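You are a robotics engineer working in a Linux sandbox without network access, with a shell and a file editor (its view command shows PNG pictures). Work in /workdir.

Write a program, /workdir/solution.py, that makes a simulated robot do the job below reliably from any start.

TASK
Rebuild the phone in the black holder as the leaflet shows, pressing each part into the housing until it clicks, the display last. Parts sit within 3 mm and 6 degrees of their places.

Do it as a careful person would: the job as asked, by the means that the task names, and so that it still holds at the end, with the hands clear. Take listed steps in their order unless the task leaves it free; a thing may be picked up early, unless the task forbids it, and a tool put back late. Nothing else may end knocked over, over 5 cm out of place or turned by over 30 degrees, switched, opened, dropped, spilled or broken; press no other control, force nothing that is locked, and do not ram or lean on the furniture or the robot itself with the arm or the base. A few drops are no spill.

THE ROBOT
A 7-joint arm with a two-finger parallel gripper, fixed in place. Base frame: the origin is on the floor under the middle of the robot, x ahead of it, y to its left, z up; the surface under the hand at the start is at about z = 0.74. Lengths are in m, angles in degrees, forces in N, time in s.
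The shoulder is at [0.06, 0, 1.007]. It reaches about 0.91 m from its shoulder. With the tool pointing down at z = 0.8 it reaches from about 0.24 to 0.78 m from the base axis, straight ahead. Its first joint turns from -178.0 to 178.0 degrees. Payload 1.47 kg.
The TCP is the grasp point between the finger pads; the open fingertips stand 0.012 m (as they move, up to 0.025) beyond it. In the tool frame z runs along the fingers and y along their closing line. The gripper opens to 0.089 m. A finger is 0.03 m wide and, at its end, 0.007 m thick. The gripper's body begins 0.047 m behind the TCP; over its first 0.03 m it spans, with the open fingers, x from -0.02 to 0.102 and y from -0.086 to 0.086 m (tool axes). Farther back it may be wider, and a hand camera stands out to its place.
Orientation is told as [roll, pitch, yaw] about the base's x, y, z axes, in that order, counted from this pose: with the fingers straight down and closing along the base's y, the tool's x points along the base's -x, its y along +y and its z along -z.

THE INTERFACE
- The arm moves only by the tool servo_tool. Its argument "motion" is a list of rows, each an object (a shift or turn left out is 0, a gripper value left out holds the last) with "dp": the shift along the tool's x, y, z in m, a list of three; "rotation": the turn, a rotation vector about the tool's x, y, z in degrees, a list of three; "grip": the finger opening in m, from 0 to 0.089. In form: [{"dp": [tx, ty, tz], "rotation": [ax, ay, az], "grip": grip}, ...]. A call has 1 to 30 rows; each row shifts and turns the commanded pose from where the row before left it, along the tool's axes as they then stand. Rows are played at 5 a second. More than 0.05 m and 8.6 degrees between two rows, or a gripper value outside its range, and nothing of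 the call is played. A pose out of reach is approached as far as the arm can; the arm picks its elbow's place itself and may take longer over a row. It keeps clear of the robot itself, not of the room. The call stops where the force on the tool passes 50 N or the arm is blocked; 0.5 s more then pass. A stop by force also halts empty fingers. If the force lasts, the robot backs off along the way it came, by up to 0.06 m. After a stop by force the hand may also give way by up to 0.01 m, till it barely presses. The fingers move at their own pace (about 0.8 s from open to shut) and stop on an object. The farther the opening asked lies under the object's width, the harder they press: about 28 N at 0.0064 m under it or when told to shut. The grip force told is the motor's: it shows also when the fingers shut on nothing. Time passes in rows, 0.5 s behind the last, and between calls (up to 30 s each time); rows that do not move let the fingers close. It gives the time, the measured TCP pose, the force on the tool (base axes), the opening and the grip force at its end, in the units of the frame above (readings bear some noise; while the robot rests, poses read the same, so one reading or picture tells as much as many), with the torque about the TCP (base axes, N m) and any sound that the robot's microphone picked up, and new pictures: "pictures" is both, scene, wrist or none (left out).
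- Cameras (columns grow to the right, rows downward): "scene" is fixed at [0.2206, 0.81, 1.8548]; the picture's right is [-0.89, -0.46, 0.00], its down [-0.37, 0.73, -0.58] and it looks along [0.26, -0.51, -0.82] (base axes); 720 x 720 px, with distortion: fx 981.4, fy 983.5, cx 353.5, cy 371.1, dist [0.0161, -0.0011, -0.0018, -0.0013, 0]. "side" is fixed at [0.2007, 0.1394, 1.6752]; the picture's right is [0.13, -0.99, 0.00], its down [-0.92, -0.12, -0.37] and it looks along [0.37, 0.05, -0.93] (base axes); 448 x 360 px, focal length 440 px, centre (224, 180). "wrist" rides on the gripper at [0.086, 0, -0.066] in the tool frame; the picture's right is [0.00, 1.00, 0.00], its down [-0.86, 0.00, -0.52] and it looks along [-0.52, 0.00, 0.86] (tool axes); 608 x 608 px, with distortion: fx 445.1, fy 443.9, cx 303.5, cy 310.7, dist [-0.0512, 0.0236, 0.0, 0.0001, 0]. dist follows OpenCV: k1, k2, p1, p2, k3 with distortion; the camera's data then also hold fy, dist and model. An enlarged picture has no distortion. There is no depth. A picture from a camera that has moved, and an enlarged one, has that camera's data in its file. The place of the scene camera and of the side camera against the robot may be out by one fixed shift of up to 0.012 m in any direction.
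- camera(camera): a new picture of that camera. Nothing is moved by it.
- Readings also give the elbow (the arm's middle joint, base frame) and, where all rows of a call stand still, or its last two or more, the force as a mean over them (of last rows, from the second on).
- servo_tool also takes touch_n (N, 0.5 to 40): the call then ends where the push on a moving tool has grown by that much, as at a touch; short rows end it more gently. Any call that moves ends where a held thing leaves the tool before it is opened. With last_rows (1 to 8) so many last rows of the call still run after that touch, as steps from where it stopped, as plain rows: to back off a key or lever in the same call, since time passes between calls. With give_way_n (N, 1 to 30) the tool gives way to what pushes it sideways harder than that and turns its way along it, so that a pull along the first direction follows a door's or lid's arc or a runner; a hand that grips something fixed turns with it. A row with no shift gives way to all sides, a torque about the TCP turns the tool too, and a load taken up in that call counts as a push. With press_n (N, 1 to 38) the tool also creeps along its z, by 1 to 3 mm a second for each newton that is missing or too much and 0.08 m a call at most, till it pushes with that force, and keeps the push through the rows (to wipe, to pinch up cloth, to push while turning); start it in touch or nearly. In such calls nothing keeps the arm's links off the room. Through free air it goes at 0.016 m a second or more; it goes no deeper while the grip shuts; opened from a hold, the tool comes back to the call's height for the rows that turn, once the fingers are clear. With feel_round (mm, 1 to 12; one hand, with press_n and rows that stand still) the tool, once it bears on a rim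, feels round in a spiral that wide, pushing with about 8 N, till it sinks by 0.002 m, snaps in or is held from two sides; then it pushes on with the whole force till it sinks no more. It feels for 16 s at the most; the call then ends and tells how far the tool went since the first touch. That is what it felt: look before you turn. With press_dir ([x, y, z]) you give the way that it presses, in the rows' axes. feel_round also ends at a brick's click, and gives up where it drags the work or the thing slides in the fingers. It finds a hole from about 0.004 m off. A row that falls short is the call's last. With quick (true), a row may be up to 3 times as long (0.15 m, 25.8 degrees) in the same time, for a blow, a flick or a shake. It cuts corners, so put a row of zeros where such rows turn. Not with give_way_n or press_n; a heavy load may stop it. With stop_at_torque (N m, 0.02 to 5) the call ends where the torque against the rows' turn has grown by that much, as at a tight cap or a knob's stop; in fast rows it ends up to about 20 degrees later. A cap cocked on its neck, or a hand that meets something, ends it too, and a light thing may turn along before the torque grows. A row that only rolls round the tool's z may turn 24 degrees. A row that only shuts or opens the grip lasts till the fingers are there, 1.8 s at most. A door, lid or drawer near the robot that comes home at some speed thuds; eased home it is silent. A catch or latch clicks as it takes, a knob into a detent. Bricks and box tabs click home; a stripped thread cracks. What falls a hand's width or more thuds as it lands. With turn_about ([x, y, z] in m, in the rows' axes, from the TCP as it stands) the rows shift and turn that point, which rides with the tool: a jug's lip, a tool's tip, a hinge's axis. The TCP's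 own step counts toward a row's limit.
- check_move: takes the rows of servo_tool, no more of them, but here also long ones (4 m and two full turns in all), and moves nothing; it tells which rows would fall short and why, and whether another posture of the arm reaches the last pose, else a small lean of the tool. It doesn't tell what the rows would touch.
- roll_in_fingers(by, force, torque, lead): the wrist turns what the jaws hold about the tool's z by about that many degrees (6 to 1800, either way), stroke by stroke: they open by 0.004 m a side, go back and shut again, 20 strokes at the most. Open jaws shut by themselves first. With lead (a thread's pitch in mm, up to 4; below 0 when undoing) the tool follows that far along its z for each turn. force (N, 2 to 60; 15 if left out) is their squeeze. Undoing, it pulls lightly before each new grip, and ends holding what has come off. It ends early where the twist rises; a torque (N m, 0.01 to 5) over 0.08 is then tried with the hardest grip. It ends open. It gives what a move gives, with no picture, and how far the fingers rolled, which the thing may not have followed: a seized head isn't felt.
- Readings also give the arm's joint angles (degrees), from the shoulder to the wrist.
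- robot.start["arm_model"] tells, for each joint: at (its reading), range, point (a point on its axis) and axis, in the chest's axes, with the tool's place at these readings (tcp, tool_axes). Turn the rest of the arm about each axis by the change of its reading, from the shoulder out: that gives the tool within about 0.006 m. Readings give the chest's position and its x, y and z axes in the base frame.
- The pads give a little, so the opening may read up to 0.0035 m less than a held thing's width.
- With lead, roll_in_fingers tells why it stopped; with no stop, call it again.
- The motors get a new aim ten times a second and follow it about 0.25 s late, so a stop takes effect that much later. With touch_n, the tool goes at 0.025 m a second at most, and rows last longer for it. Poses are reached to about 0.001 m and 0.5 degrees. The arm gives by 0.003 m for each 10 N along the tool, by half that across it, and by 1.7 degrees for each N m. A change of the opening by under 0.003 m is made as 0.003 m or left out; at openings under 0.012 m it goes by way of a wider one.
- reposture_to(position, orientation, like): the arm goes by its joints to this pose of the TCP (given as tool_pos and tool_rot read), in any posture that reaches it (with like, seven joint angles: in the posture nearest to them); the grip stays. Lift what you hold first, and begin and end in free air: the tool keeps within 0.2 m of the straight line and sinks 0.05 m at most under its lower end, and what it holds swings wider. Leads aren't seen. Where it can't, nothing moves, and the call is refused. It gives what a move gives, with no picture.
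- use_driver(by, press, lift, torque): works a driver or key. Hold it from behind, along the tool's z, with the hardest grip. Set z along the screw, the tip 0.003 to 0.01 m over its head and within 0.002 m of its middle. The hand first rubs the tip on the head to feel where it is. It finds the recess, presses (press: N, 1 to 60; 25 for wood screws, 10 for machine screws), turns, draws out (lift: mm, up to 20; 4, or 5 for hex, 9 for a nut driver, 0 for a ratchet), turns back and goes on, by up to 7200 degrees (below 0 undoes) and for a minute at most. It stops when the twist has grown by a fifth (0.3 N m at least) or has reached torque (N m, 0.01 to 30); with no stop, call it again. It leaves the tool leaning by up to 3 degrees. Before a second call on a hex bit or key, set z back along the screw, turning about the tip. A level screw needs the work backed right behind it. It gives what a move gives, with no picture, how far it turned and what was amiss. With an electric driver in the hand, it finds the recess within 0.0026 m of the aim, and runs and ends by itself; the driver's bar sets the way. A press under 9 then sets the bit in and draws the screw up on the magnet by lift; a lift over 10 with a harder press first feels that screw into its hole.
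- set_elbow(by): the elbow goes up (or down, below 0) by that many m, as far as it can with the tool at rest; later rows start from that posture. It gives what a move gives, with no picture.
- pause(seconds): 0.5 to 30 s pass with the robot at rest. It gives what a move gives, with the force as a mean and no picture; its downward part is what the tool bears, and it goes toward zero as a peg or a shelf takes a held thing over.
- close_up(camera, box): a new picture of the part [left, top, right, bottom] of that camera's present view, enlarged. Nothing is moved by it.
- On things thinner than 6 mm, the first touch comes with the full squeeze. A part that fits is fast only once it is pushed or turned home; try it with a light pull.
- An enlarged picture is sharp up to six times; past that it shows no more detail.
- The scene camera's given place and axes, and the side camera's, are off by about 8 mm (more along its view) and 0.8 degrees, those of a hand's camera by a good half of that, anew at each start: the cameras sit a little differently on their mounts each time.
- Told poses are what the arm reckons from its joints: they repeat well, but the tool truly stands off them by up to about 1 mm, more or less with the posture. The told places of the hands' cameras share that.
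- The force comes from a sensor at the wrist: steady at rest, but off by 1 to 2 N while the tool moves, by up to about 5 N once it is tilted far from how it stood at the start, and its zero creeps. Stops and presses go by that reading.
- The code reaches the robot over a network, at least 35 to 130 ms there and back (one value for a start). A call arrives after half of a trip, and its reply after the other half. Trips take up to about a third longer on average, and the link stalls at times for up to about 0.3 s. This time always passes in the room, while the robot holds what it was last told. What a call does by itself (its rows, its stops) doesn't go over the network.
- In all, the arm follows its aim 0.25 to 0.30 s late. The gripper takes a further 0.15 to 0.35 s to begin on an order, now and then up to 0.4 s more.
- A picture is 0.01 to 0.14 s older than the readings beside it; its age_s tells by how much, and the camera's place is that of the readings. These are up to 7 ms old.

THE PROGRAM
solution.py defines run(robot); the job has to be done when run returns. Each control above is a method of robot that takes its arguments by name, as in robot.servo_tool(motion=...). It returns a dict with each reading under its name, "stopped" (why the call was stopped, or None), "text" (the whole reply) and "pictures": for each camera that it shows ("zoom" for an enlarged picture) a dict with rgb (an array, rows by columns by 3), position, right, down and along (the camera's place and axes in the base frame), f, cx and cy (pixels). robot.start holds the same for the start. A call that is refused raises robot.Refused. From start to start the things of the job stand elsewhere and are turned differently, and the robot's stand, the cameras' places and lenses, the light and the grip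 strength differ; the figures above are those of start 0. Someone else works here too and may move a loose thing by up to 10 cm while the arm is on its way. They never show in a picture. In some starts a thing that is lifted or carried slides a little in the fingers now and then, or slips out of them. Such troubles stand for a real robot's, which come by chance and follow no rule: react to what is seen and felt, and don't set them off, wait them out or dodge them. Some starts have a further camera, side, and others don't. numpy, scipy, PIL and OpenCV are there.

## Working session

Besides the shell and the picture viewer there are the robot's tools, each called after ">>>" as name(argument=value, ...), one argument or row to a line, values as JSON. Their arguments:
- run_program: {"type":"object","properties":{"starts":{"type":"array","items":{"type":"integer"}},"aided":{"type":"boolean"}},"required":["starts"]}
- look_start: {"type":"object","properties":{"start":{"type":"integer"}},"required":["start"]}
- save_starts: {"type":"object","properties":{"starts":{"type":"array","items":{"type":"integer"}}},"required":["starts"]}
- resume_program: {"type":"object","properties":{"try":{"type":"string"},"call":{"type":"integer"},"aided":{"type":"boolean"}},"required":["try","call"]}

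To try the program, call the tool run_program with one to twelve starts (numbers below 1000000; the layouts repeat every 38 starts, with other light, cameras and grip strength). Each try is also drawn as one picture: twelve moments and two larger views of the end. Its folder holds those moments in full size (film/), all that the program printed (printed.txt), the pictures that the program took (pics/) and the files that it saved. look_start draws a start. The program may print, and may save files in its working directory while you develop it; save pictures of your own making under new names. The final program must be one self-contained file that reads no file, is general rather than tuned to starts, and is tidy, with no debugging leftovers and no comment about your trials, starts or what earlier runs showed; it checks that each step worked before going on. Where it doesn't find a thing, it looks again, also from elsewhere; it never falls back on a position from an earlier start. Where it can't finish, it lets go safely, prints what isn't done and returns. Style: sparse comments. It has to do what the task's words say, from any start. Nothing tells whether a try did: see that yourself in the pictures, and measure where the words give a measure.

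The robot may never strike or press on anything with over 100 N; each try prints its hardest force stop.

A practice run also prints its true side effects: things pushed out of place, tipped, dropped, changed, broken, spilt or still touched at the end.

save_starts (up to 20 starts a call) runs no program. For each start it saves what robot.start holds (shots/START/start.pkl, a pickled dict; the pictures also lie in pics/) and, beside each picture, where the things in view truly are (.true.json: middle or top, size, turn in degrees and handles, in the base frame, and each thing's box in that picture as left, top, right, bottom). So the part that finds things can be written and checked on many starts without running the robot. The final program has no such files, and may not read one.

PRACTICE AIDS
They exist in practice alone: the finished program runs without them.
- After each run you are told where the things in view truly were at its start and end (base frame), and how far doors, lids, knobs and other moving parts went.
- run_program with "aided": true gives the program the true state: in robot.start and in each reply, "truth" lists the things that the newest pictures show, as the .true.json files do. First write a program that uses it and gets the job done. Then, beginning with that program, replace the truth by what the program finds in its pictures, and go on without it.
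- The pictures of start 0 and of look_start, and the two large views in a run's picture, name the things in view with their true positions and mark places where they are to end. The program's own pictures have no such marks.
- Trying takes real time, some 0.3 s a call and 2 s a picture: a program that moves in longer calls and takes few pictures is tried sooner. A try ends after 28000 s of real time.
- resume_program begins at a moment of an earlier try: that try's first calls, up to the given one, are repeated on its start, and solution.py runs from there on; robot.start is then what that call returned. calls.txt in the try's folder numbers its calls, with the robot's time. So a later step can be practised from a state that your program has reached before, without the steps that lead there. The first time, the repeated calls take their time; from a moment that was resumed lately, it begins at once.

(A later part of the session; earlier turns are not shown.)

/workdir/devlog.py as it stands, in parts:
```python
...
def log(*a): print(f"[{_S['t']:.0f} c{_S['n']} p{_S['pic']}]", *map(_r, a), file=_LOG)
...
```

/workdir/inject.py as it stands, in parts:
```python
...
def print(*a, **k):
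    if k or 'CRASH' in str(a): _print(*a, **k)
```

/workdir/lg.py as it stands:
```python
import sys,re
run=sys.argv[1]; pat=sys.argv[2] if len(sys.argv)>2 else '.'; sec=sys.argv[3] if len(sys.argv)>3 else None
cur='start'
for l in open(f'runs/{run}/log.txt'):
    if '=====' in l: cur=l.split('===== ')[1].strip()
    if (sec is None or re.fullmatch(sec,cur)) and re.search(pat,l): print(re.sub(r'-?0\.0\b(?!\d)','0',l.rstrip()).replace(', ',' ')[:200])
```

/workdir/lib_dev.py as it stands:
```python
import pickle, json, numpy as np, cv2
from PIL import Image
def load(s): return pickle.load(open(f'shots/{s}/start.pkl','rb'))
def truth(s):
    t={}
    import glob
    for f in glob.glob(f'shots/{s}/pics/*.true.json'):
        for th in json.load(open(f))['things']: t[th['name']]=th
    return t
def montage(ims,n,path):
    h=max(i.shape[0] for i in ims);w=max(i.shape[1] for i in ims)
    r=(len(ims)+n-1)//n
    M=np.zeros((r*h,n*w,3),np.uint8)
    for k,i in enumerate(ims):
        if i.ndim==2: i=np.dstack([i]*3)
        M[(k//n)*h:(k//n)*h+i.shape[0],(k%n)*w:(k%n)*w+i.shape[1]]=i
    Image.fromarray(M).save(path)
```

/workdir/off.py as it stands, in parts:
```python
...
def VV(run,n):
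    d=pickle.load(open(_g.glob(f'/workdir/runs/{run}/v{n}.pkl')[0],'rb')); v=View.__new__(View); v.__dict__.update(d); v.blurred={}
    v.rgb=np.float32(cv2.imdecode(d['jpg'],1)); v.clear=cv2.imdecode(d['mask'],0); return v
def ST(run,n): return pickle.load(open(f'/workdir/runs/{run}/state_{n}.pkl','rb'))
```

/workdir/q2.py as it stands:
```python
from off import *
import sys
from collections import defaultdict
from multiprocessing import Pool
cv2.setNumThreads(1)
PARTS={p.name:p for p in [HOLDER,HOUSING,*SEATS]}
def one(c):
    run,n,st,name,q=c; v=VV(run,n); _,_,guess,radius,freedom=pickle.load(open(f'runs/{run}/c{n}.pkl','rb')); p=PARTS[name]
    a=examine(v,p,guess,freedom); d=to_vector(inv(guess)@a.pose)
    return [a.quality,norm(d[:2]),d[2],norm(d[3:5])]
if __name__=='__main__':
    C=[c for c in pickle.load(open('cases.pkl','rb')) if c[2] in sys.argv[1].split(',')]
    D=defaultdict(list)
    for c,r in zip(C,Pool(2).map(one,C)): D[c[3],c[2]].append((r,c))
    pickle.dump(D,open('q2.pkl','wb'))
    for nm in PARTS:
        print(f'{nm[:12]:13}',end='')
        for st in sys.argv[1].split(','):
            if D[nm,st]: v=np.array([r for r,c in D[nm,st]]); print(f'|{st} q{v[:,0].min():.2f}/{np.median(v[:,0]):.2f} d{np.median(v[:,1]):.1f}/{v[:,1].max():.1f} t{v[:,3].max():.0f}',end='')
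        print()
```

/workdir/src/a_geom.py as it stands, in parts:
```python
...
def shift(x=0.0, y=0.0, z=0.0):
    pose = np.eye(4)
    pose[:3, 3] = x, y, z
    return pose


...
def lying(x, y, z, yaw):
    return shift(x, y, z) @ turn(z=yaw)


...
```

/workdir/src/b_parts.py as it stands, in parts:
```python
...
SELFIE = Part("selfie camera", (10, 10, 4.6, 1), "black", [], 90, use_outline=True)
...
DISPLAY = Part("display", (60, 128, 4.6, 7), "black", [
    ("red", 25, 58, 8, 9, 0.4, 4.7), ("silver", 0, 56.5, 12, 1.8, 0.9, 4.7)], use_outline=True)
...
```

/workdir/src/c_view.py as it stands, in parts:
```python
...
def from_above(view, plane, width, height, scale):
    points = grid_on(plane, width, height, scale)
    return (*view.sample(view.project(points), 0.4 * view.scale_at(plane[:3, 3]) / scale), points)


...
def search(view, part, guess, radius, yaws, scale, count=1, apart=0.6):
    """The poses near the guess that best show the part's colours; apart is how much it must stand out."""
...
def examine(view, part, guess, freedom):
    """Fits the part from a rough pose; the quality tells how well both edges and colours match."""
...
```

```bash
cd /workdir && python lg.py 027_start1 'shot|mount|tray|places' start | cut -c1-200;  python lg.py 027_start1 . 'survey' | cut -c1-150; python lg.py 027_start1 . 'selfie camera' | head -24 | cut -c1-150
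```

```text
[10 c8 p3] shot 0.88 [284.61 -562.44 736.31 -0.1 -1.03 -179.39]
[10 c8 p3] mount [0 0 0 -0.56 -0.27 -0.03 284.84 -559.6 736.38 -179.39] [0 0 0 0.21 -0.03 0]
[16 c11 p4] shot 0.84 [292.2 -554.89 737.78 0.76 -0.08 -179.39]
[16 c11 p4] mount [-5.2 -1.77 -1.44 -0.3 -0.24 0.18 290.62 -560.63 737.61 -179.57] [0.02 0.03 -0.04 1.49 0.18 -0.1 -0.02 -0.03 0.04 0 1.03 0.1]
[24 c15 p5] shot 0.9 [289.42 -560.63 738.2 -0.14 -0.03 -179.66]
[24 c15 p5] mount [-5.03 -1.14 -3.22 -0.25 -0.21 0.15 290.1 -560.57 739.55 -179.56] [-0.35 0 -0.34 1.78 0.12 0.01 0.24 -0.18 -0.43 -0.01 0.77 0.26 0.1 0.18 1.01 0.07 -0.18 -0.26]
[39 c25 p9] shot 0.94 [290.03 -560.51 739.2 -0.04 -0.03 -179.58]
[39 c25 p9] mount [-5.03 -0.56 -4.19 -0.23 -0.21 0.15 290.05 -560.48 740.53 -179.57] [-0.13 -0.69 -0.2 1.87 0.16 0.03 0.29 0.1 -0.11 0.02 0.68 0.27 -0.19 0.31 1.32 0.02 -0.09 -0.25 0.04 0.18 -0.56 0.2
[45 c37 p18] tray [516.58 -466.74 744.53 0 0 22.48] [241.09 251.34] []
[55 c47 p26] tray [47.7 -569.94 744.53 0 0 7.56] [223.23 253.85] []
[55 c47 p26] places {battery: [582.47 -526.97 748.7 0.53 9.69 54.72] main board: [608.49 -480.12 752.97 1.14 0.3 -155.58] housing: [463.35 -534.56 753.31 -0.57 -0.05 -155.66] motor bracket: [564.14 -3
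[55 c47 p26] ===== survey
[55 c47 p26] plan battery [4.8 [270 -18.0 6 1 10]] [582.47 -526.97 748.7 0.53 9.69 54.72]
[64 c50 p27] sight battery [[0.92 [0.26 0.88 1.48 0.31 0.03 0.07]]]
[64 c50 p27] plan battery [4.52 [270 -18.0 6 1 10]] [582.12 -526.15 750.19 0.8 9.87 54.77]
[66 c53 p28] sight battery [[0.9 [0.09 -0.22 -0.04 0.22 -0.18 -0.02]]]
[72 c57 p28] depth 4.34 2.47 [0.13 0.32 -0.25]
[77 c61 p29] sight battery [[0.93 [-0.54 0.18 0.08 -0.11 -0.02 0.02]]]
[81 c63 p29] TROUBLE the battery slipped out
[83 c65 p29] plan battery [4.08 [180 0 0 1 10]] [455.55 -463.9 744.53 0 0 90.96]
[88 c68 p30] sight battery [[0.08 [-1.28 -0.9 -2.64 5.32 -3.99 1.96]] [0.09 [-6.03 -0.31 2.94 1.29 18.56 -174.2]]]
[94 c73 p32] sight battery [[0.92 [1.68 0.11 6.24 4.79 3.68 -2.04]]]
[94 c73 p32] plan battery [0.07 [270 0 0 1 10]] [492.67 -489.46 756.77 1.51 6.33 75.82]
[100 c76 p33] sight battery [[0.96 [0.41 -0.24 -0.26 -0.37 -0.06 0.1]]]
[100 c76 p33] plan battery [0.07 [270 0 0 1 10]] [492.98 -489.14 756.46 1.24 6.03 75.93]
[103 c79 p34] sight battery [[0.9 [0.43 0.06 -0.19 -0.02 -0.05 -0.03]]]
[107 c82 p34] depth 3.89 2.0 [-0.05 0.22 -0.1]
[112 c85 p34] TROUBLE the battery slipped out
[115 c87 p34] plan battery [70.63 [270 9.0 36 1 5]] [493.34 -488.98 744.53 0 0 76.1]
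[120 c91 p35] sight battery [[0.89 [5.46 0.86 11.37 4.09 3.62 -5.03]]]
[120 c91 p35] plan battery [4.12 [180 0 0 1 10]] [493.82 -483.47 755.9 1.06 5.73 71.01]
[131 c98 p36] sight battery [[0.94 [0.18 -0.1 0 0.07 -0.23 0.07]]]
[137 c102 p36] depth 4.84 2.41 [0.2 0.24 -0.24]
[141 c106 p37] sight battery [[0.98 [-0.19 -0.49 0.48 -0.38 -0.65 0.26]]]
[425 c311 p70] ===== selfie camera
[432 c317 p72] sight selfie camera [[0.24 [1.02 -0.98 0.73 0 0 -6.21]] [0.21 [1.05 -0.81 0.26 0 0 -3.26]] [0.14 [-2.16 0.96 -0.11 0 0 39.62]]]
[432 c318 p73] sight selfie camera [[0.4 [0.05 1.12 0.58 0 0 5.36]] [0.38 [0.01 1.24 0.1 0 0 5.32]] [0.4 [0.05 1.12 0.56 0 0 5.33]]]
[432 c319 p74] sight selfie camera [[0.35 [1.46 -0.3 0.49 0 0 2.4]] [0.34 [1.48 -0.13 0.41 0 0 4.6]] [0.2 [1.34 1.06 0.4 0 0 -10.5]]]
[432 c320 p75] sight selfie camera [[0.21 [0.36 0.44 1.05 0 0 -1.74]] [0.28 [-2.34 0.77 0 0 0 48.07]] [0.34 [-2.59 0.73 0.06 0 0 -34.67]]]
[440 c325 p77] sight selfie camera [[0.03 [0.64 -0.47 -0.47 0 0 1.74]]]
[440 c326 p78] sight selfie camera [[0.06 [-2.46 -2.89 0.02 0 0 -2.97]] [0.06 [4.77 1.51 -0.36 0 0 -38.59]]]
[440 c327 p79] sight selfie camera [[0.02 [3.34 3.27 -0.09 0 0 0.41]]]
[440 c328 p80] sight selfie camera [[0.03 [-1.36 0.28 1.09 0 0 6.24]]]
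[445 c333 p82] sight selfie camera [[0.95 [-1.09 -1.39 17.89 -12.05 9.74 0.57]]]
[445 c333 p82] plan selfie camera [8.78 [90 0 0 1 10]] [272.33 -559.73 768.42 15.1 18.83 -177.37]
[451 c337 p83] sight selfie camera [[0.22 [0.83 2.53 -1.75 0 0 -0.81]] [0.18 [15.44 -7.11 -0.51 9.93 -12.03 22.32]] [0.71 [1.19 9.63 1.67 38.71 -8.41 
[451 c337 p83] plan selfie camera [9.46 [90 0 0 1 10]] [271.22 -569.5 767.84 -1.99 41.09 173.98]
[458 c343 p84] sight selfie camera [[0.8 [-1.16 -2.09 -0.56 0.32 -0.25 0.48]]]
[463 c346 p84] depth 4.08 2.57 [0.16 0.38 -0.38]
[466 c348 p84] TROUBLE the selfie camera slipped out
[468 c350 p84] plan selfie camera [12.47 [180 0 12 1 10]] [272.54 -567.1 758.51 0 0 179.42]
[475 c354 p85] sight selfie camera [[0.17 [0.04 -0.89 -0.04 0 0 1.63]] [0.85 [-6.93 -7.01 10.01 -0.65 28.13 0.16]] [0.23 [-0.82 9.45 -2.38 0 0 0.45]]]
[475 c354 p85] plan selfie camera [9.48 [0 0 0 1 10]] [279.54 -560.16 768.52 -43.65 -0.79 174.21]
[487 c360 p86] sight selfie camera [[0.29 [1.01 -0.14 2.04 -0.15 -1.1 0.81]]]
[487 c360 p86] TROUBLE the selfie camera is no longer where it was
[489 c362 p86] plan selfie camera [9.55 [180 0 0 1 10]] [279.54 -560.16 768.52 -43.65 -0.79 174.21]
[498 c366 p87] sight selfie camera [[0.81 [-0.65 -0.43 -0.22 0 0 0.19]]]
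[498 c366 p87] plan selfie camera [9.55 [180 0 0 1 10]] [280.22 -559.74 768.63 -43.7 -0.72 174.39]
```

```bash
cd /workdir && cat mv.py q5.py; python lg.py 027_start1 'selfie' start | cut -c1-200
```

```text
import sys
from off import *
ims=[];run=None
for a in sys.argv[1:]:
    if '_' in a: run=a; continue
    v=VV(run,a); im=(255*(v.rgb/255)**.7).astype(np.uint8)
    cv2.drawContours(im,cv2.findContours(1-v.clear,cv2.RETR_LIST,cv2.CHAIN_APPROX_SIMPLE)[0],-1,(255,0,255),1)
    cv2.putText(im,run[4:]+' '+a,(5,25),0,.9,(255,0,0),2); ims.append(im)
k=608 if len(ims)<=2 else 400 if len(ims)<=8 else 300
montage([cv2.resize(i,(k,k),interpolation=cv2.INTER_AREA) for i in ims],min(len(ims),4 if len(ims)<=8 else 6),'m.png')
# q5.py RUN n ... : redo sight on saved cases and draw
from q2 import *
import off
ims=[]
for a in sys.argv[1:]:
    if '_' in a: run=a; continue
    v=VV(run,a)
    try: c=pickle.load(open(f'runs/{run}/c{a}.pkl','rb'))
    except Exception: c=['none']
    im=(255*(v.rgb/255)**.75).astype(np.uint8)
    if c[0]=='sight':
        _,nm,guess,radius,freedom=c; p=PARTS[nm]; found=[examine(v,p,guess,freedom)]
        if found[0].quality<.7 and radius>4: found+=[examine(v,p,h.pose,freedom) for h in candidates(v,p,level(guess),radius,2)]
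        s=max(found,key=lambda f:f.quality); print(run,a,nm,round(s.quality,2),to_vector(inv(guess)@s.pose)); im=draw(v,p,s.pose)
    elif c[0]=='scan':
        for nm in c[1]:
            for h in candidates(v,PARTS[nm],c[2],c[3],4):
                u=tuple(v.project(h.pose[:3,3]).astype(int)); cv2.circle(im,u,16,(255,0,255),1); cv2.putText(im,f'{h.quality:.2f}',(u[0]+16,u[1]),0,.7,(255,0,255),2)
    cv2.putText(im,run[4:]+' '+a,(5,25),0,.9,(255,0,0),2); ims.append(im)
k=500 if len(ims)<=2 else 380 if len(ims)<=8 else 300
montage([cv2.resize(i,(k,k),interpolation=cv2.INTER_AREA) for i in ims],min(len(ims),4 if len(ims)<=8 else 6),'m.png')
```

```bash
cd /workdir && python lg.py 027_start1 'sight' start | tail -8| cut -c1-120; python q5.py 027_start1 21 71 72 73 74 82
```

```text
[45 c36 p17] sight link cover [[0.93 [-0.06 -0.08 -1.3 0 0 -5.2]]]
[45 c37 p18] sight display link [[1.0 [-0.53 0.12 -1.39 0 0 -3.16]]]
[55 c41 p20] sight display [[0.89 [1.08 -0.46 -1.55 -0.96 -0.86 0.43]]]
[55 c43 p22] sight charging module [[1.0 [0.14 -0.01 -1.37 0 0 1.24]]]
[55 c44 p23] sight main camera [[1.0 [-0.35 -0.29 1.37 0 0 -1.71]]]
[55 c45 p24] sight vibration motor [[0.98 [0.11 0.2 -0.56 0 0 0]]]
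[55 c46 p25] sight loudspeaker [[0.98 [0.35 -0.41 2.1 0 0 2.22]]]
[55 c47 p26] sight earpiece [[0.97 [-0.76 -0.02 1.49 0 0 -6.67]]]
027_start1 72 selfie camera 0.21 [ 0.98 -0.84  0.41 -0.   -0.   -3.64]
027_start1 73 selfie camera 0.4 [ 0.07  1.04  0.88 -0.   -0.    5.35]
027_start1 74 selfie camera 0.33 [ 1.51 -0.12  0.79  0.   -0.    5.09]
027_start1 82 selfie camera 0.93 [ -1.07  -1.39  17.67 -12.29   9.6    0.69]
```

View /workdir/m.png

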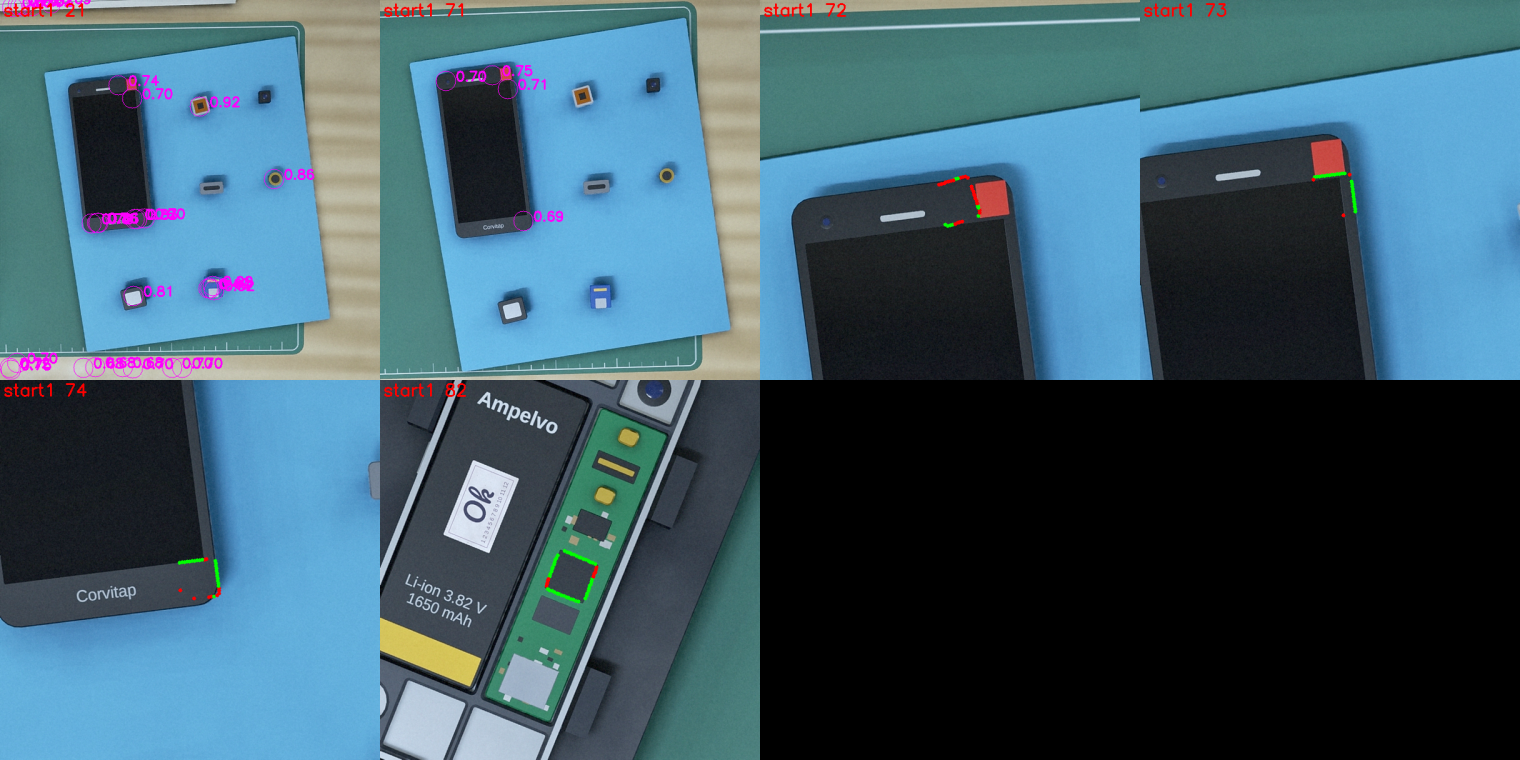

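```bash
cd /workdir && python - <<'E'
import re
for run,p in (('027_start4',191),('027_start1',202),('027_start1',47),('027_start1',321)):
    L=[l for l in open(f'runs/{run}/log.txt') if f' p{p}]' in l and 'TROUBLE' in l]
    c=int(re.search(r' c(\d+)',L[0])[1]); print('##',run,p,c)
    for m in open(f'runs/{run}/moves.txt'):
        k=int(re.search(r' c(\d+)',m)[1])
        if c-3<=k<=c+3: print(re.sub(r'\s+',' ',m)[:200])
E
python q5.py 027_start2 36 37 38 027_start4 138 027_start1 126 164 206 305 027_start5 73 77 185 239
```

```text
## 027_start4 191 766
[1000.1 c764] [793.8 237.3 838.7] tip 813.15 tw -30 F [3.7 4. 0. ] g 48.0 0.1 [-116 -75 120 86 20 4 48] 
[1002.5 c765] [793.5 236.7 839. ] tip 813.48 tw -30 F [ 3.7 3.9 -0.4] g 48.0 0.0 [-146 -52 163 79 -84 25 114] 
[1005.5 c766] [840.1 248.8 837.2] tip 811.6 tw -29 F [0.6 4.4 0.2] g 49.6 0.2 [-143 -64 152 64 -58 20 96] stopped in row 12: the force on the tool changed by as much as was ask 
[1006.4 c767] [840.1 248.6 853.4] tip 827.84 tw -29 F [0.9 4.3 1.2] g 48.8 0.2 [-142 -63 150 65 -54 19 93] 
[1008.0 c768] [840.4 248. 853.4] tip 828.81 tw -29 F [1.86 3.4 0.75] g 64.0 0.0 [-142 -63 150 65 -54 19 93] 
[1010.7 c769] [794.9 237. 839.1] tip 813.56 tw -29 F [ 4. 4.3 -0.2] g 48.0 0.1 [-131 -59 138 81 -62 12 107] 
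## 027_start1 202 839
[1155.2 c837] [ 578.4 -558.6 837.3] tip 813.15 tw 48 F [-0.8 0.3 -1.2] g 40.7 0.1 [ 84 -80 -113 79 -14 23 -70] 
[1157.4 c838] [ 578.1 -558.5 837.2] tip 812.95 tw 48 F [-0.4 0.2 -1.2] g 40.7 0.2 [ 120 -54 -175 74 78 45 -115] 
[1162.1 c839] [ 660.3 -597.1 837.6] tip 813.35 tw 45 F [-0.8 0.3 -0.9] g 40.7 0.0 [ 119 -88 -138 22 18 45 -80] 
[1163.0 c840] [ 659.6 -596.5 851.9] tip 827.7 tw 45 F [-0.4 0.5 -1.8] g 40.7 0.1 [ 116 -84 -134 30 14 42 -79] 
[1164.7 c841] [ 659.6 -596.5 852. ] tip 828.85 tw 45 F [-0.47 0.44 -1.82] g 55.9 0.0 [ 116 -84 -134 30 14 42 -79] 
[1166.3 c842] [ 599.3 -567.2 836.9] tip 812.73 tw 47 F [-0.9 0.4 -1.2] g 40.7 0.1 [ 96 -70 -128 71 20 26 -90] 
## 027_start1 47 166
[225.8 c164] [ 427.5 -539.4 815.2] tip 779.06 tw -19 F [-0.7 0.9 -1.3] g 60.0 26.5 [ 112 -42 -176 88 -139 -16 153] 
[227.0 c165] [ 404.3 -545.1 814.7] tip 779.85 tw -20 F [-0.8 1.1 -1.1] g 60.0 26.6 [ 114 -41 -176 87 -156 -16 172] 
[227.9 c166] [ 404.7 -544.9 814.6] tip 779.74 tw -20 F [-0.3 1.1 -1.1] g 60.0 26.6 [ 114 -41 -176 87 -156 -16 172] 
[234.6 c167] [ 404.2 -546.3 784.2] tip 749.3 tw -19 F [-0.6 0.6 -1.5] g 60.0 26.1 [ 112 -44 -174 87 -156 -13 170] 
[237.7 c168] [ 404.4 -546.8 774.9] tip 740.06 tw -19 F [-0.4 1.4 0. ] g 60.0 26.4 [ 111 -45 -173 87 -155 -12 168] stopped in row 13: the force on the tool changed by as much as was ask 
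[239.3 c169] [ 404.4 -546.9 774.9] tip 740.43 tw -19 F [-0.28 1.02 -0.81] g 66.1 0.0 [ 111 -45 -173 87 -155 -12 168] 
## 027_start1 321 1355
[1854.3 c1352] [ 288.8 -559.3 789.6] tip 763.09 tw -22 F [ 0.4 2.4 -0.7] g 60.0 11.0 [ 102 -42 -150 107 85 -34 -67] stopped in row 6: the force on the tool changed by as much as was aske 
[1855.7 c1353] [ 288. -559.9 789.6] tip 763.88 tw -22 F [-0.37 0.97 -1.72] g 64.2 0.0 [ 102 -42 -150 107 85 -35 -67] 
[1856.9 c1354] [ 288.4 -559.8 802.1] tip 776.33 tw -22 F [ 0.2 0.5 -1.9] g 64.2 0.0 [ 101 -41 -148 106 88 -35 -70] 
[1858.1 c1356] [ 288.1 -559. 812.4] tip 786.63 tw -22 F [ 0.1 0.5 -1.5] g 64.2 0.1 [ 100 -40 -148 106 90 -35 -73] 
[1860.3 c1357] [ 291.2 -561. 809.5] tip 792.84 tw -23 F [-0.1 0.2 -0.9] g 88.5 0.0 [ 106 -76 -127 31 120 -78 -138] 
[1861.2 c1358] [ 291.5 -560.8 809.4] tip 792.65 tw -23 F [ 0. 0.2 -0.9] g 88.5 0.1 [ 106 -76 -127 31 120 -78 -138] 
027_start2 36 housing 0.3 [-7.86  0.74  3.13  1.89 -5.23  1.  ]
027_start2 37 housing 0.3 [-7.11  1.31  3.3   1.48 -2.38  1.87]
027_start4 138 loudspeaker 0.04 [ 0.19 -0.8   0.1   0.   -0.   -8.11]
027_start1 126 main camera 0.0 [ 0.    0.02  0.01 -0.   -0.    0.  ]
027_start1 164 vibration motor 0.04 [-1.3  -0.19 -0.    0.    0.   -0.  ]
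027_start1 206 motor bracket 0.21 [-2.75  1.51 -0.    0.    0.    5.94]
027_start1 305 display 0.15 [ -0.32  -2.94  -1.48   8.41  -6.7  150.8 ]
027_start5 73 selfie camera 0.26 [-11.58   4.07   0.28  -0.    -0.    -7.04]
027_start5 77 selfie camera 0.79 [ 0.44 -1.51 -0.78  0.14 -0.07  0.19]
027_start5 185 display link 0.0 [0. 0. 0. 0. 0. 0.]
027_start5 239 motor bracket 0.97 [-0.2   0.79  0.   -0.   -0.    0.03]
```

View /workdir/m.png

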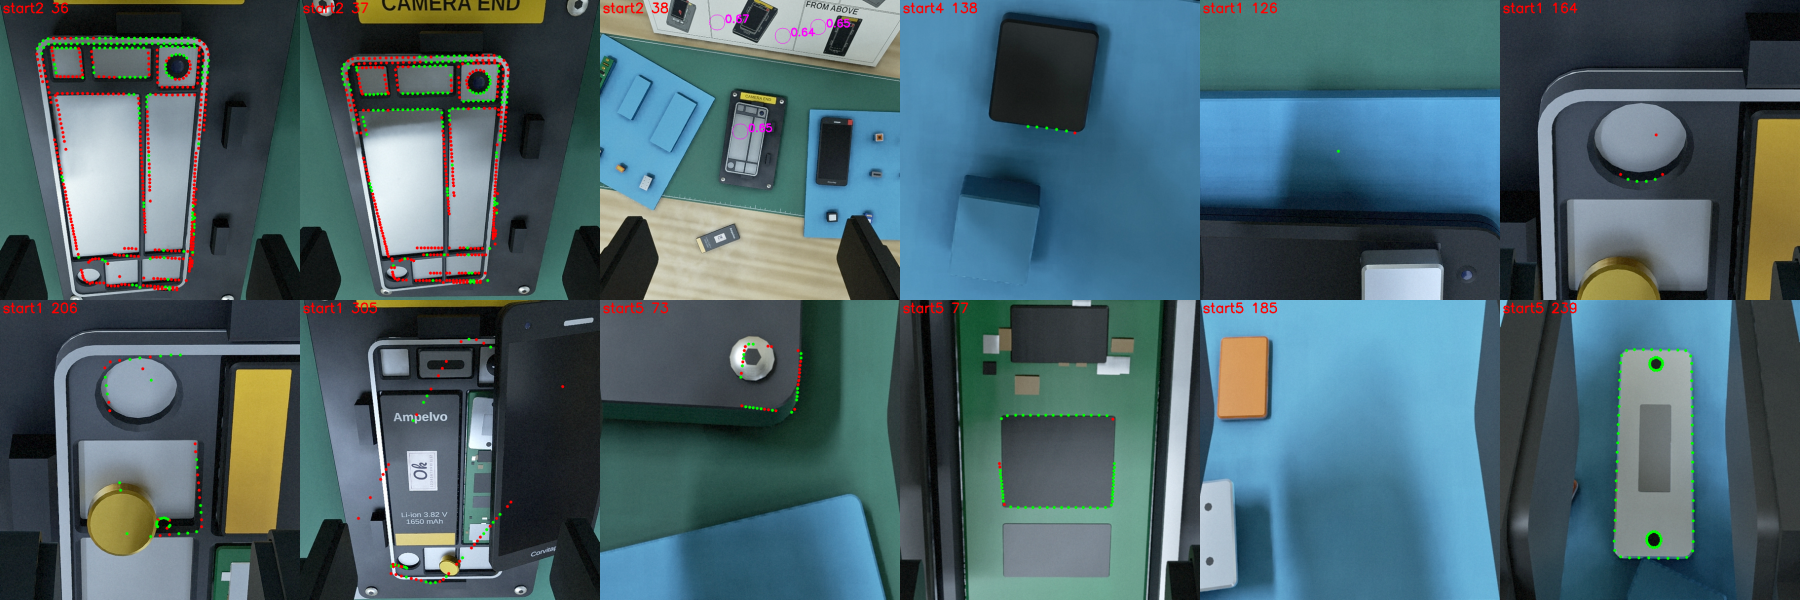

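```bash
cd /workdir && cat > jt.py <<'E'
import re,sys,glob,numpy as np
for d in sorted(sum((glob.glob(f'runs/{a}*') for a in sys.argv[2:]),[])):
    try: M=open(d+'/moves.txt').readlines()
    except: continue
    J=[np.array(re.findall(r'\[([ \d-]+)\]',m)[-1].split(),int) for m in M]
    odd=[abs(j[2])>80 or abs(j[4])>100 or j[5]<0 for j in J]; k=0
    for i in range(3,len(M)):
        if odd[i] and not odd[i-1] and k<2:
            k+=1; print('##',d,sum(odd))
            for m in M[i-int(sys.argv[1]):i+1]: print('  ',re.sub(r'F \[.*?\] g \S+ \S+','',re.sub(r'\s+',' ',m))[:110])
E
python jt.py 3 027; python jt.py 1 022 023 026 | head -40
```

```text
## runs/027_start1 1026
   [182.6 c132] [ 394. -548.9 807. ] tip 785.57 tw -17  [-43 46 -22 81 19 57 7] 
   [183.4 c133] [ 394.6 -549.3 821.4] tip 799.91 tw -17  [-43 45 -23 80 18 59 7] 
   [185.2 c134] [ 394.6 -549.3 821.3] tip 803.17 tw -17  [-43 45 -23 80 18 59 7] 
   [188.5 c135] [ 393.4 -547.5 806.8] tip 787.47 tw -17  [-25 49 -26 122 24 -40 15] 
## runs/027_start1 1026
   [1474.3 c1045] [ 469.4 -489. 1133.7] tip 1104.31 tw -10  [ 133 -62 -26 15 -167 127 11] 
   [1476.1 c1046] [ 469.7 -488.8 1134.8] tip 1107.78 tw -10  [ 132 -62 -26 16 -167 127 11] 
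   [1482.1 c1047] [ 563.6 -358.2 806.4] tip 783.14 tw -126  [ 98 -97 -75 84 -99 104 162] 
   [1483.9 c1048] [ 563.4 -358.3 806.3] tip 783.11 tw -126  [ 114 -47 -138 88 -35 59 146] 
## runs/027_start4 612
   [83.0 c66] [639.8 287.1 806.5] tip 785.11 tw -13  [22 45 5 79 -5 56 16] 
   [83.8 c67] [639.6 286.2 820.9] tip 799.54 tw -13  [22 44 6 79 -5 58 16] 
   [85.4 c68] [640.1 286.4 822.1] tip 804.13 tw -13  [22 43 6 79 -5 58 16] 
   [88.7 c69] [628.9 285.1 807.3] tip 788.78 tw -14  [ 75 58 -50 125 -1 -40 49] 
## runs/027_start4 612
   [241.4 c179] [611.8 172.4 787.4] tip 763.71 tw -18  [ 33 35 -18 101 15 46 8] 
   [242.7 c180] [611.4 172.3 799.8] tip 776.11 tw -18  [ 33 34 -19 101 14 48 8] 
   [243.8 c181] [611.6 172.5 807.2] tip 783.51 tw -18  [ 34 33 -19 101 14 49 9] 
   [247.8 c182] [694.4 493.6 839.2] tip 820.23 tw -17  [ 65 65 -35 81 21 -13 21] 
## runs/027_start5 83
   [442.6 c320] [ 163.4 -559.1 815.3] tip 787.86 tw 77  [-119 35 32 107 26 45 -108] 
   [443.7 c321] [ 163. -559.3 815.2] tip 787.78 tw 77  [-112 33 24 106 32 47 -112] 
   [445.0 c322] [ 163.1 -559.2 815. ] tip 787.54 tw 77  [-112 33 24 106 32 47 -112] 
   [451.1 c324] [ 176. -556. 819.7] tip 789.97 tw -11  [-37 28 -33 132 34 -9 -9] 
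## runs/027_start5 83
   [662.3 c446] [ 123.6 -612.2 806.6] tip 782.6 tw 34  [-97 40 16 90 -13 53 -26] 
   [663.1 c447] [ 122.7 -612.2 820.3] tip 796.3 tw 34  [-97 38 16 89 -12 54 -26] 
   [664.8 c448] [ 123.2 -612. 821. ] tip 796.42 tw 34  [-97 38 16 89 -12 54 -26] 
   [667.5 c449] [ 114.7 -601.3 807.2] tip 782.66 tw 35  [-155 68 65 128 -2 -15 -76] 
## runs/022_start18 14
   [206.3 c159] [685.3 506.3 844. ] tip 815.04 tw -36  [ 49 62 -11 54 -23 39 58] 
   [210.3 c160] [633.8 152.2 814.3] tip 785.31 tw -15  [ 44 29 -34 126 -40 -8 59] 
## runs/022_start18 14
   [211.8 c161] [634. 150.5 813.3] tip 784.27 tw -15  [ 23 27 -15 118 -82 1 94] 
   [213.1 c162] [634.9 152.3 795.7] tip 766.67 tw -14  [ 25 30 -17 115 -91 -1 104] 
```

```bash
cd /workdir && python - <<'E'
import pickle,numpy as np
from scipy.spatial.transform import Rotation as R
np.set_printoptions(precision=3,suppress=True)
s=pickle.load(open('shots/0/start.pkl','rb')); m=s['arm_model']; print({k:(v if k!='joints' else '') for k,v in m.items()})
J=m['joints']
def fk(q):
    T=np.eye(4); out=[]
    for j,a in zip(J,q):
        p=np.array(j['point']); ax=np.array(j['axis']); out.append((T[:3,:3]@p+T[:3,3],T[:3,:3]@ax))
        M=np.eye(4); M[:3,:3]=R.from_rotvec(ax*np.radians(a-j['at'])).as_matrix(); M[:3,3]=p-M[:3,:3]@p; T=T@M
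    return T,out
T,o=fk(np.zeros(7))
for j,(p,a) in zip(J,o): print(j['range'],p,a)
print(T[:3,:3]@m['tcp']+T[:3,3], (T[:3,:3]@np.array(m['tool_axes']).T).T)
E
```

```text
{'at': [-40.6, -16.71, 16.21, 124.58, 4.9, 71.64, 153.42], 'range': [[-175.0, 175.0], [-116.0, 118.0], [-175.0, 175.0], [-3.0, 181.0], [-175.0, 175.0], [-95.0, 178.0], [-175.0, 175.0]], 'point': [[0.06, 0.0, 0.0], [0.06, 0.0, 0.0], [-0.004, 0.0548, 0.2806], [0.0422, 0.0345, 0.2951], [0.3576, -0.1159, 0.2601], [0.3576, -0.1159, 0.2601], [0.4254, -0.1498, 0.163]], 'axis': [[0.0, 0.0, 1.0], [0.6508, 0.7593, 0.0], [-0.2184, 0.1872, 0.9577], [0.422, 0.9031, -0.0803], [0.8484, -0.4245, -0.3162], [0.4477, 0.8942, 0.0007], [-0.0008, 0.0012, -1.0]], 'slides': [False, False, False, False, False, False, False], 'tcp': [0.4253, -0.1497, 0.0132], 'tool_axes': [[-1.0, 0.0002, 0.0008], [0.0002, 1.0, 0.0012], [-0.0008, 0.0012, -1.0]]}Traceback (most recent call last):
  File "<stdin>", line 5, in <module>
KeyError: 'joints'
```

```bash
cd /workdir && cat off.py q1.py q2.py | head -90; python - <<'E'
from off import *
v=VV('027_start1',71); rgb,clear,pts=from_above(v,lying(-17,-653,757,2),14,14,1)
print(rgb[7].round().astype(int).T); print(rgb[4].round().astype(int).T)
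v=VV('027_start1',9); print(from_above(v,lying(290,-560,754,0),30,60,1)[0].mean((0,1)))
v=VV('027_start1',71); print(from_above(v,lying(115,-605,754,5),30,60,1)[0].mean((0,1)))
E
```

```text
import glob as _g
for _f in sorted(_g.glob('/workdir/src/*.py')): exec(compile(open(_f).read(),_f,'exec'))
from lib_dev import *
np.set_printoptions(precision=2,suppress=True,linewidth=200)
def L(run,n): return pickle.load(open(_g.glob(f'/workdir/runs/{run}*/{n}.pkl')[0],'rb'))
def draw(view,part,pose,im=None,k=1):
    im=cv2.resize((255*(view.rgb/255)**.75).astype(np.uint8),None,fx=k,fy=k) if im is None else im
    e=find_edges(view,part,pose,0.35); r=misfit(e,pose)
    for u,rr in zip(view.project(apply(pose,e.points)),r):
        cv2.circle(im,tuple(((u+.5)*k-.5).round().astype(int)),3,(0,255,0) if abs(rr)<0.15 else (255,0,0),-1)
    return im
NAMES={'phone housing':HOUSING,'main board':BOARD,'flat battery':BATTERY,'main camera':CAMERA,'earpiece':EARPIECE,'selfie camera':SELFIE,'loudspeaker':SPEAKER,'charging module':CHARGER,'vibration motor':MOTOR,'shield can':SHIELD,'display link':LINK,'link cover':COVER,'motor bracket':BRACKET,'display panel':DISPLAY}
def P16(s,n): return pickle.load(open(f'/workdir/runs/016_start{s}/{n}.pkl','rb'))
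S16=[2,3,4,7,8,11,14,17,18,20,25,28]
def tposes(s):
    return {NAMES[n]:lying(t['centre'][0]*1000,t['centre'][1]*1000,t['centre'][2]*1000-NAMES[n].thick/2 if t['tilt'] else t['foot_top_z'][0]*1000,t['yaw']) for n,t in truth(s%38).items() if n in NAMES}
def log(*a): print(*a)
def VV(run,n):
    d=pickle.load(open(_g.glob(f'/workdir/runs/{run}/v{n}.pkl')[0],'rb')); v=View.__new__(View); v.__dict__.update(d); v.blurred={}
    v.rgb=np.float32(cv2.imdecode(d['jpg'],1)); v.clear=cv2.imdecode(d['mask'],0); return v
def ST(run,n): return pickle.load(open(f'/workdir/runs/{run}/state_{n}.pkl','rb'))
# collect sight cases by stage
import glob,re,ast,sys,pickle
out=[]
for d in sorted(sum([glob.glob(f'runs/{a}*') for a in sys.argv[1:]],[])):
    st='far'
    for l in open(d+'/log.txt'):
        w=l.split('] ',1)[1] if '] ' in l else l
        if w.startswith('plan'): st='first'
        elif w.startswith('depth'): st='hand'
        elif w.startswith('put'): st='laid'
        elif w.startswith('felt'): st='pressed'
        elif w.startswith('TROUBLE'): break
        elif w.startswith('sight') and st:
            n=w[6:w.index(' [')]; r=max(ast.literal_eval(w[w.index('['):])); out.append((d[5:],int(re.search(r' p(\d+)',l)[1]),st,n,r[0]))
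            st={'far':'far','first':'second','hand':'hand2'}.get(st)
pickle.dump(out,open('cases.pkl','wb')); print(len(out))
from off import *
import sys
from collections import defaultdict
from multiprocessing import Pool
cv2.setNumThreads(1)
PARTS={p.name:p for p in [HOLDER,HOUSING,*SEATS]}
def one(c):
    run,n,st,name,q=c; v=VV(run,n); _,_,guess,radius,freedom=pickle.load(open(f'runs/{run}/c{n}.pkl','rb')); p=PARTS[name]
    a=examine(v,p,guess,freedom); d=to_vector(inv(guess)@a.pose)
    return [a.quality,norm(d[:2]),d[2],norm(d[3:5])]
if __name__=='__main__':
    C=[c for c in pickle.load(open('cases.pkl','rb')) if c[2] in sys.argv[1].split(',')]
    D=defaultdict(list)
    for c,r in zip(C,Pool(2).map(one,C)): D[c[3],c[2]].append((r,c))
    pickle.dump(D,open('q2.pkl','wb'))
    for nm in PARTS:
        print(f'{nm[:12]:13}',end='')
        for st in sys.argv[1].split(','):
            if D[nm,st]: v=np.array([r for r,c in D[nm,st]]); print(f'|{st} q{v[:,0].min():.2f}/{np.median(v[:,0]):.2f} d{np.median(v[:,1]):.1f}/{v[:,1].max():.1f} t{v[:,3].max():.0f}',end='')
        print()
[[ 33  30  20  23  23  26  26  33  25  21  20  13  32  40  39]
 [ 82  64  31  29  31  36  36  44  33  27  26  31  72  95  99]
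 [128  95  44  37  47  66  73  76  50  34  34  48 112 148 157]]
[[ 52  41  17  21  23  23  24  24  23  22  20  15  29  34  39]
 [117  86  35  28  28  29  29  28  29  28  27  31  66  87  95]
 [174 127  51  35  35  36  36  35  35  34  34  48 103 137 149]]
[58.64 69.96 85.87]
[ 9.57 12.04 15.49]
```

```bash
cd /workdir && cat > wb.py <<'E'
from off import *
import glob,re
for d in sorted(glob.glob('runs/02[23678]*')):
    run=d[5:]; L=[l for l in open(d+'/log.txt') if '] shot' in l]; H=ST(run,'survey')['holder']; o=[]
    for l in (L[0],L[1],L[-1]):
        v=VV(run,re.search(r' p(\d+)',l)[1]); rgb,clear,_=from_above(v,H@shift(z=14),50,110,0.5); c=np.median(rgb[clear],0); o+=[np.r_[c[0]/c[1],c[2]/c[1],c[1]/100]]
    print(run[9:],*o)
E
python wb.py
```

```text
11 [0.87 1.2  0.33] [0.87 1.16 0.38] [0.88 1.16 0.51]
14 [0.94 1.01 0.5 ] [0.94 1.01 0.54] [0.94 1.03 0.72]
16 [0.88 1.11 0.54] [0.87 1.17 0.71] [0.87 1.17 0.91]
18 [0.89 1.1  0.43] [0.9  1.1  0.57] [0.88 1.13 0.71]
33 [0.88 1.12 0.56] [0.87 1.11 0.58] [0.87 1.09 0.72]
4 [0.86 1.04 0.29] [0.88 1.07 0.36] [0.89 1.1  0.47]
7 [1.01 1.03 0.6 ] [0.98 1.02 0.64] [0.99 1.04 0.8 ]
8 [0.9  1.06 0.37] [0.9  1.08 0.49] [0.9  1.09 0.6 ]
20 [0.88 1.12 0.45] [0.89 1.08 0.52] [0.89 1.09 0.67]
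21 [0.89 1.11 0.58] [0.89 1.11 0.66] [0.9  1.11 0.78]
22 [0.89 1.07 0.32] [0.88 1.12 0.36] [0.87 1.16 0.5 ]
24 [0.89 1.18 0.53] [0.89 1.16 0.65] [0.91 1.15 0.76]
25 [0.97 1.08 0.42] [0.99 1.04 0.53] [0.97 1.08 0.59]
26 [0.86 1.24 0.41] [0.85 1.2  0.48] [0.85 1.24 0.56]
27 [0.86 1.13 0.49] [0.87 1.11 0.51] [0.88 1.12 0.72]
28 [0.81 1.16 0.45] [0.81 1.18 0.49] [0.81 1.2  0.62]
29 [0.85 1.17 0.49] [0.86 1.13 0.44] [0.86 1.16 0.58]
30 [1.   1.04 0.42] [1.01 1.01 0.45] [1.   1.05 0.57]
35 [0.95 1.06 0.44] [0.94 1.04 0.44] [0.95 1.04 0.62]
36 [0.93 1.2  0.52] [0.91 1.19 0.62] [0.91 1.2  0.77]
0 [0.94 1.06 0.45] [0.92 1.09 0.57] [0.91 1.1  0.64]
1 [0.82 1.25 0.46] [0.84 1.2  0.56] [0.84 1.22 0.64]
2 [0.8  1.16 0.36] [0.83 1.12 0.35] [0.82 1.17 0.49]
4 [0.85 1.05 0.29] [0.88 1.07 0.36] [0.89 1.1  0.49]
5 [0.86 1.14 0.48] [0.89 1.1  0.63] [0.88 1.13 0.74]
```

```bash
cd /workdir && python q1.py 022 023 026 && python - <<'E'
from q2 import *
C=pickle.load(open('cases.pkl','rb')); ims=[]
for st in ('far','first'):
  for run,n,s,name,q in [c for c in C if c[3]=='selfie camera' and c[2]==st and c[4]>.6][:12]:
    v=VV(run,n); _,_,guess,radius,freedom=pickle.load(open(f'runs/{run}/c{n}.pkl','rb')); a=examine(v,SELFIE,guess,freedom)
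    ims.append(np.uint8(255*(from_above(v,a.pose@shift(z=4.6),15,15,8)[0]/255)**.7))
top=np.vstack([np.hstack(ims[:12]),np.hstack(ims[12:])]); ims=[];prof=[]
for run,n,s,name,q in [c for c in C if c[3]=='display' and c[2] in('far','laid') and c[4]>.6][:12]:
    v=VV(run,n); _,_,guess,radius,freedom=pickle.load(open(f'runs/{run}/c{n}.pkl','rb')); a=examine(v,DISPLAY,guess,freedom)
    ims.append(np.uint8(255*(from_above(v,a.pose@shift(z=4.6),70.6,140,1.7)[0]/255)**.7))
    if s=='far': prof.append(from_above(v,a.pose@shift(z=4.6),70,140,10)[0].mean(2))
m=np.mean(prof,0); gx=np.gradient(m[400:1000].mean(0)); gy=np.gradient(m[:,150:220].mean(1))
print((np.argmin(gx[65:200])+65-350)/10,(np.argmax(gx[500:635])+500-350)/10,(700-np.argmin(gy[170:300])-170)/10,(700-np.argmax(gy[1100:1300])-1100)/10)
cv2.imwrite('m.png',np.vstack([top,np.hstack(ims)])[...,::-1])
E
```

```text
1636
-27.0 27.1 52.6 -51.9
```

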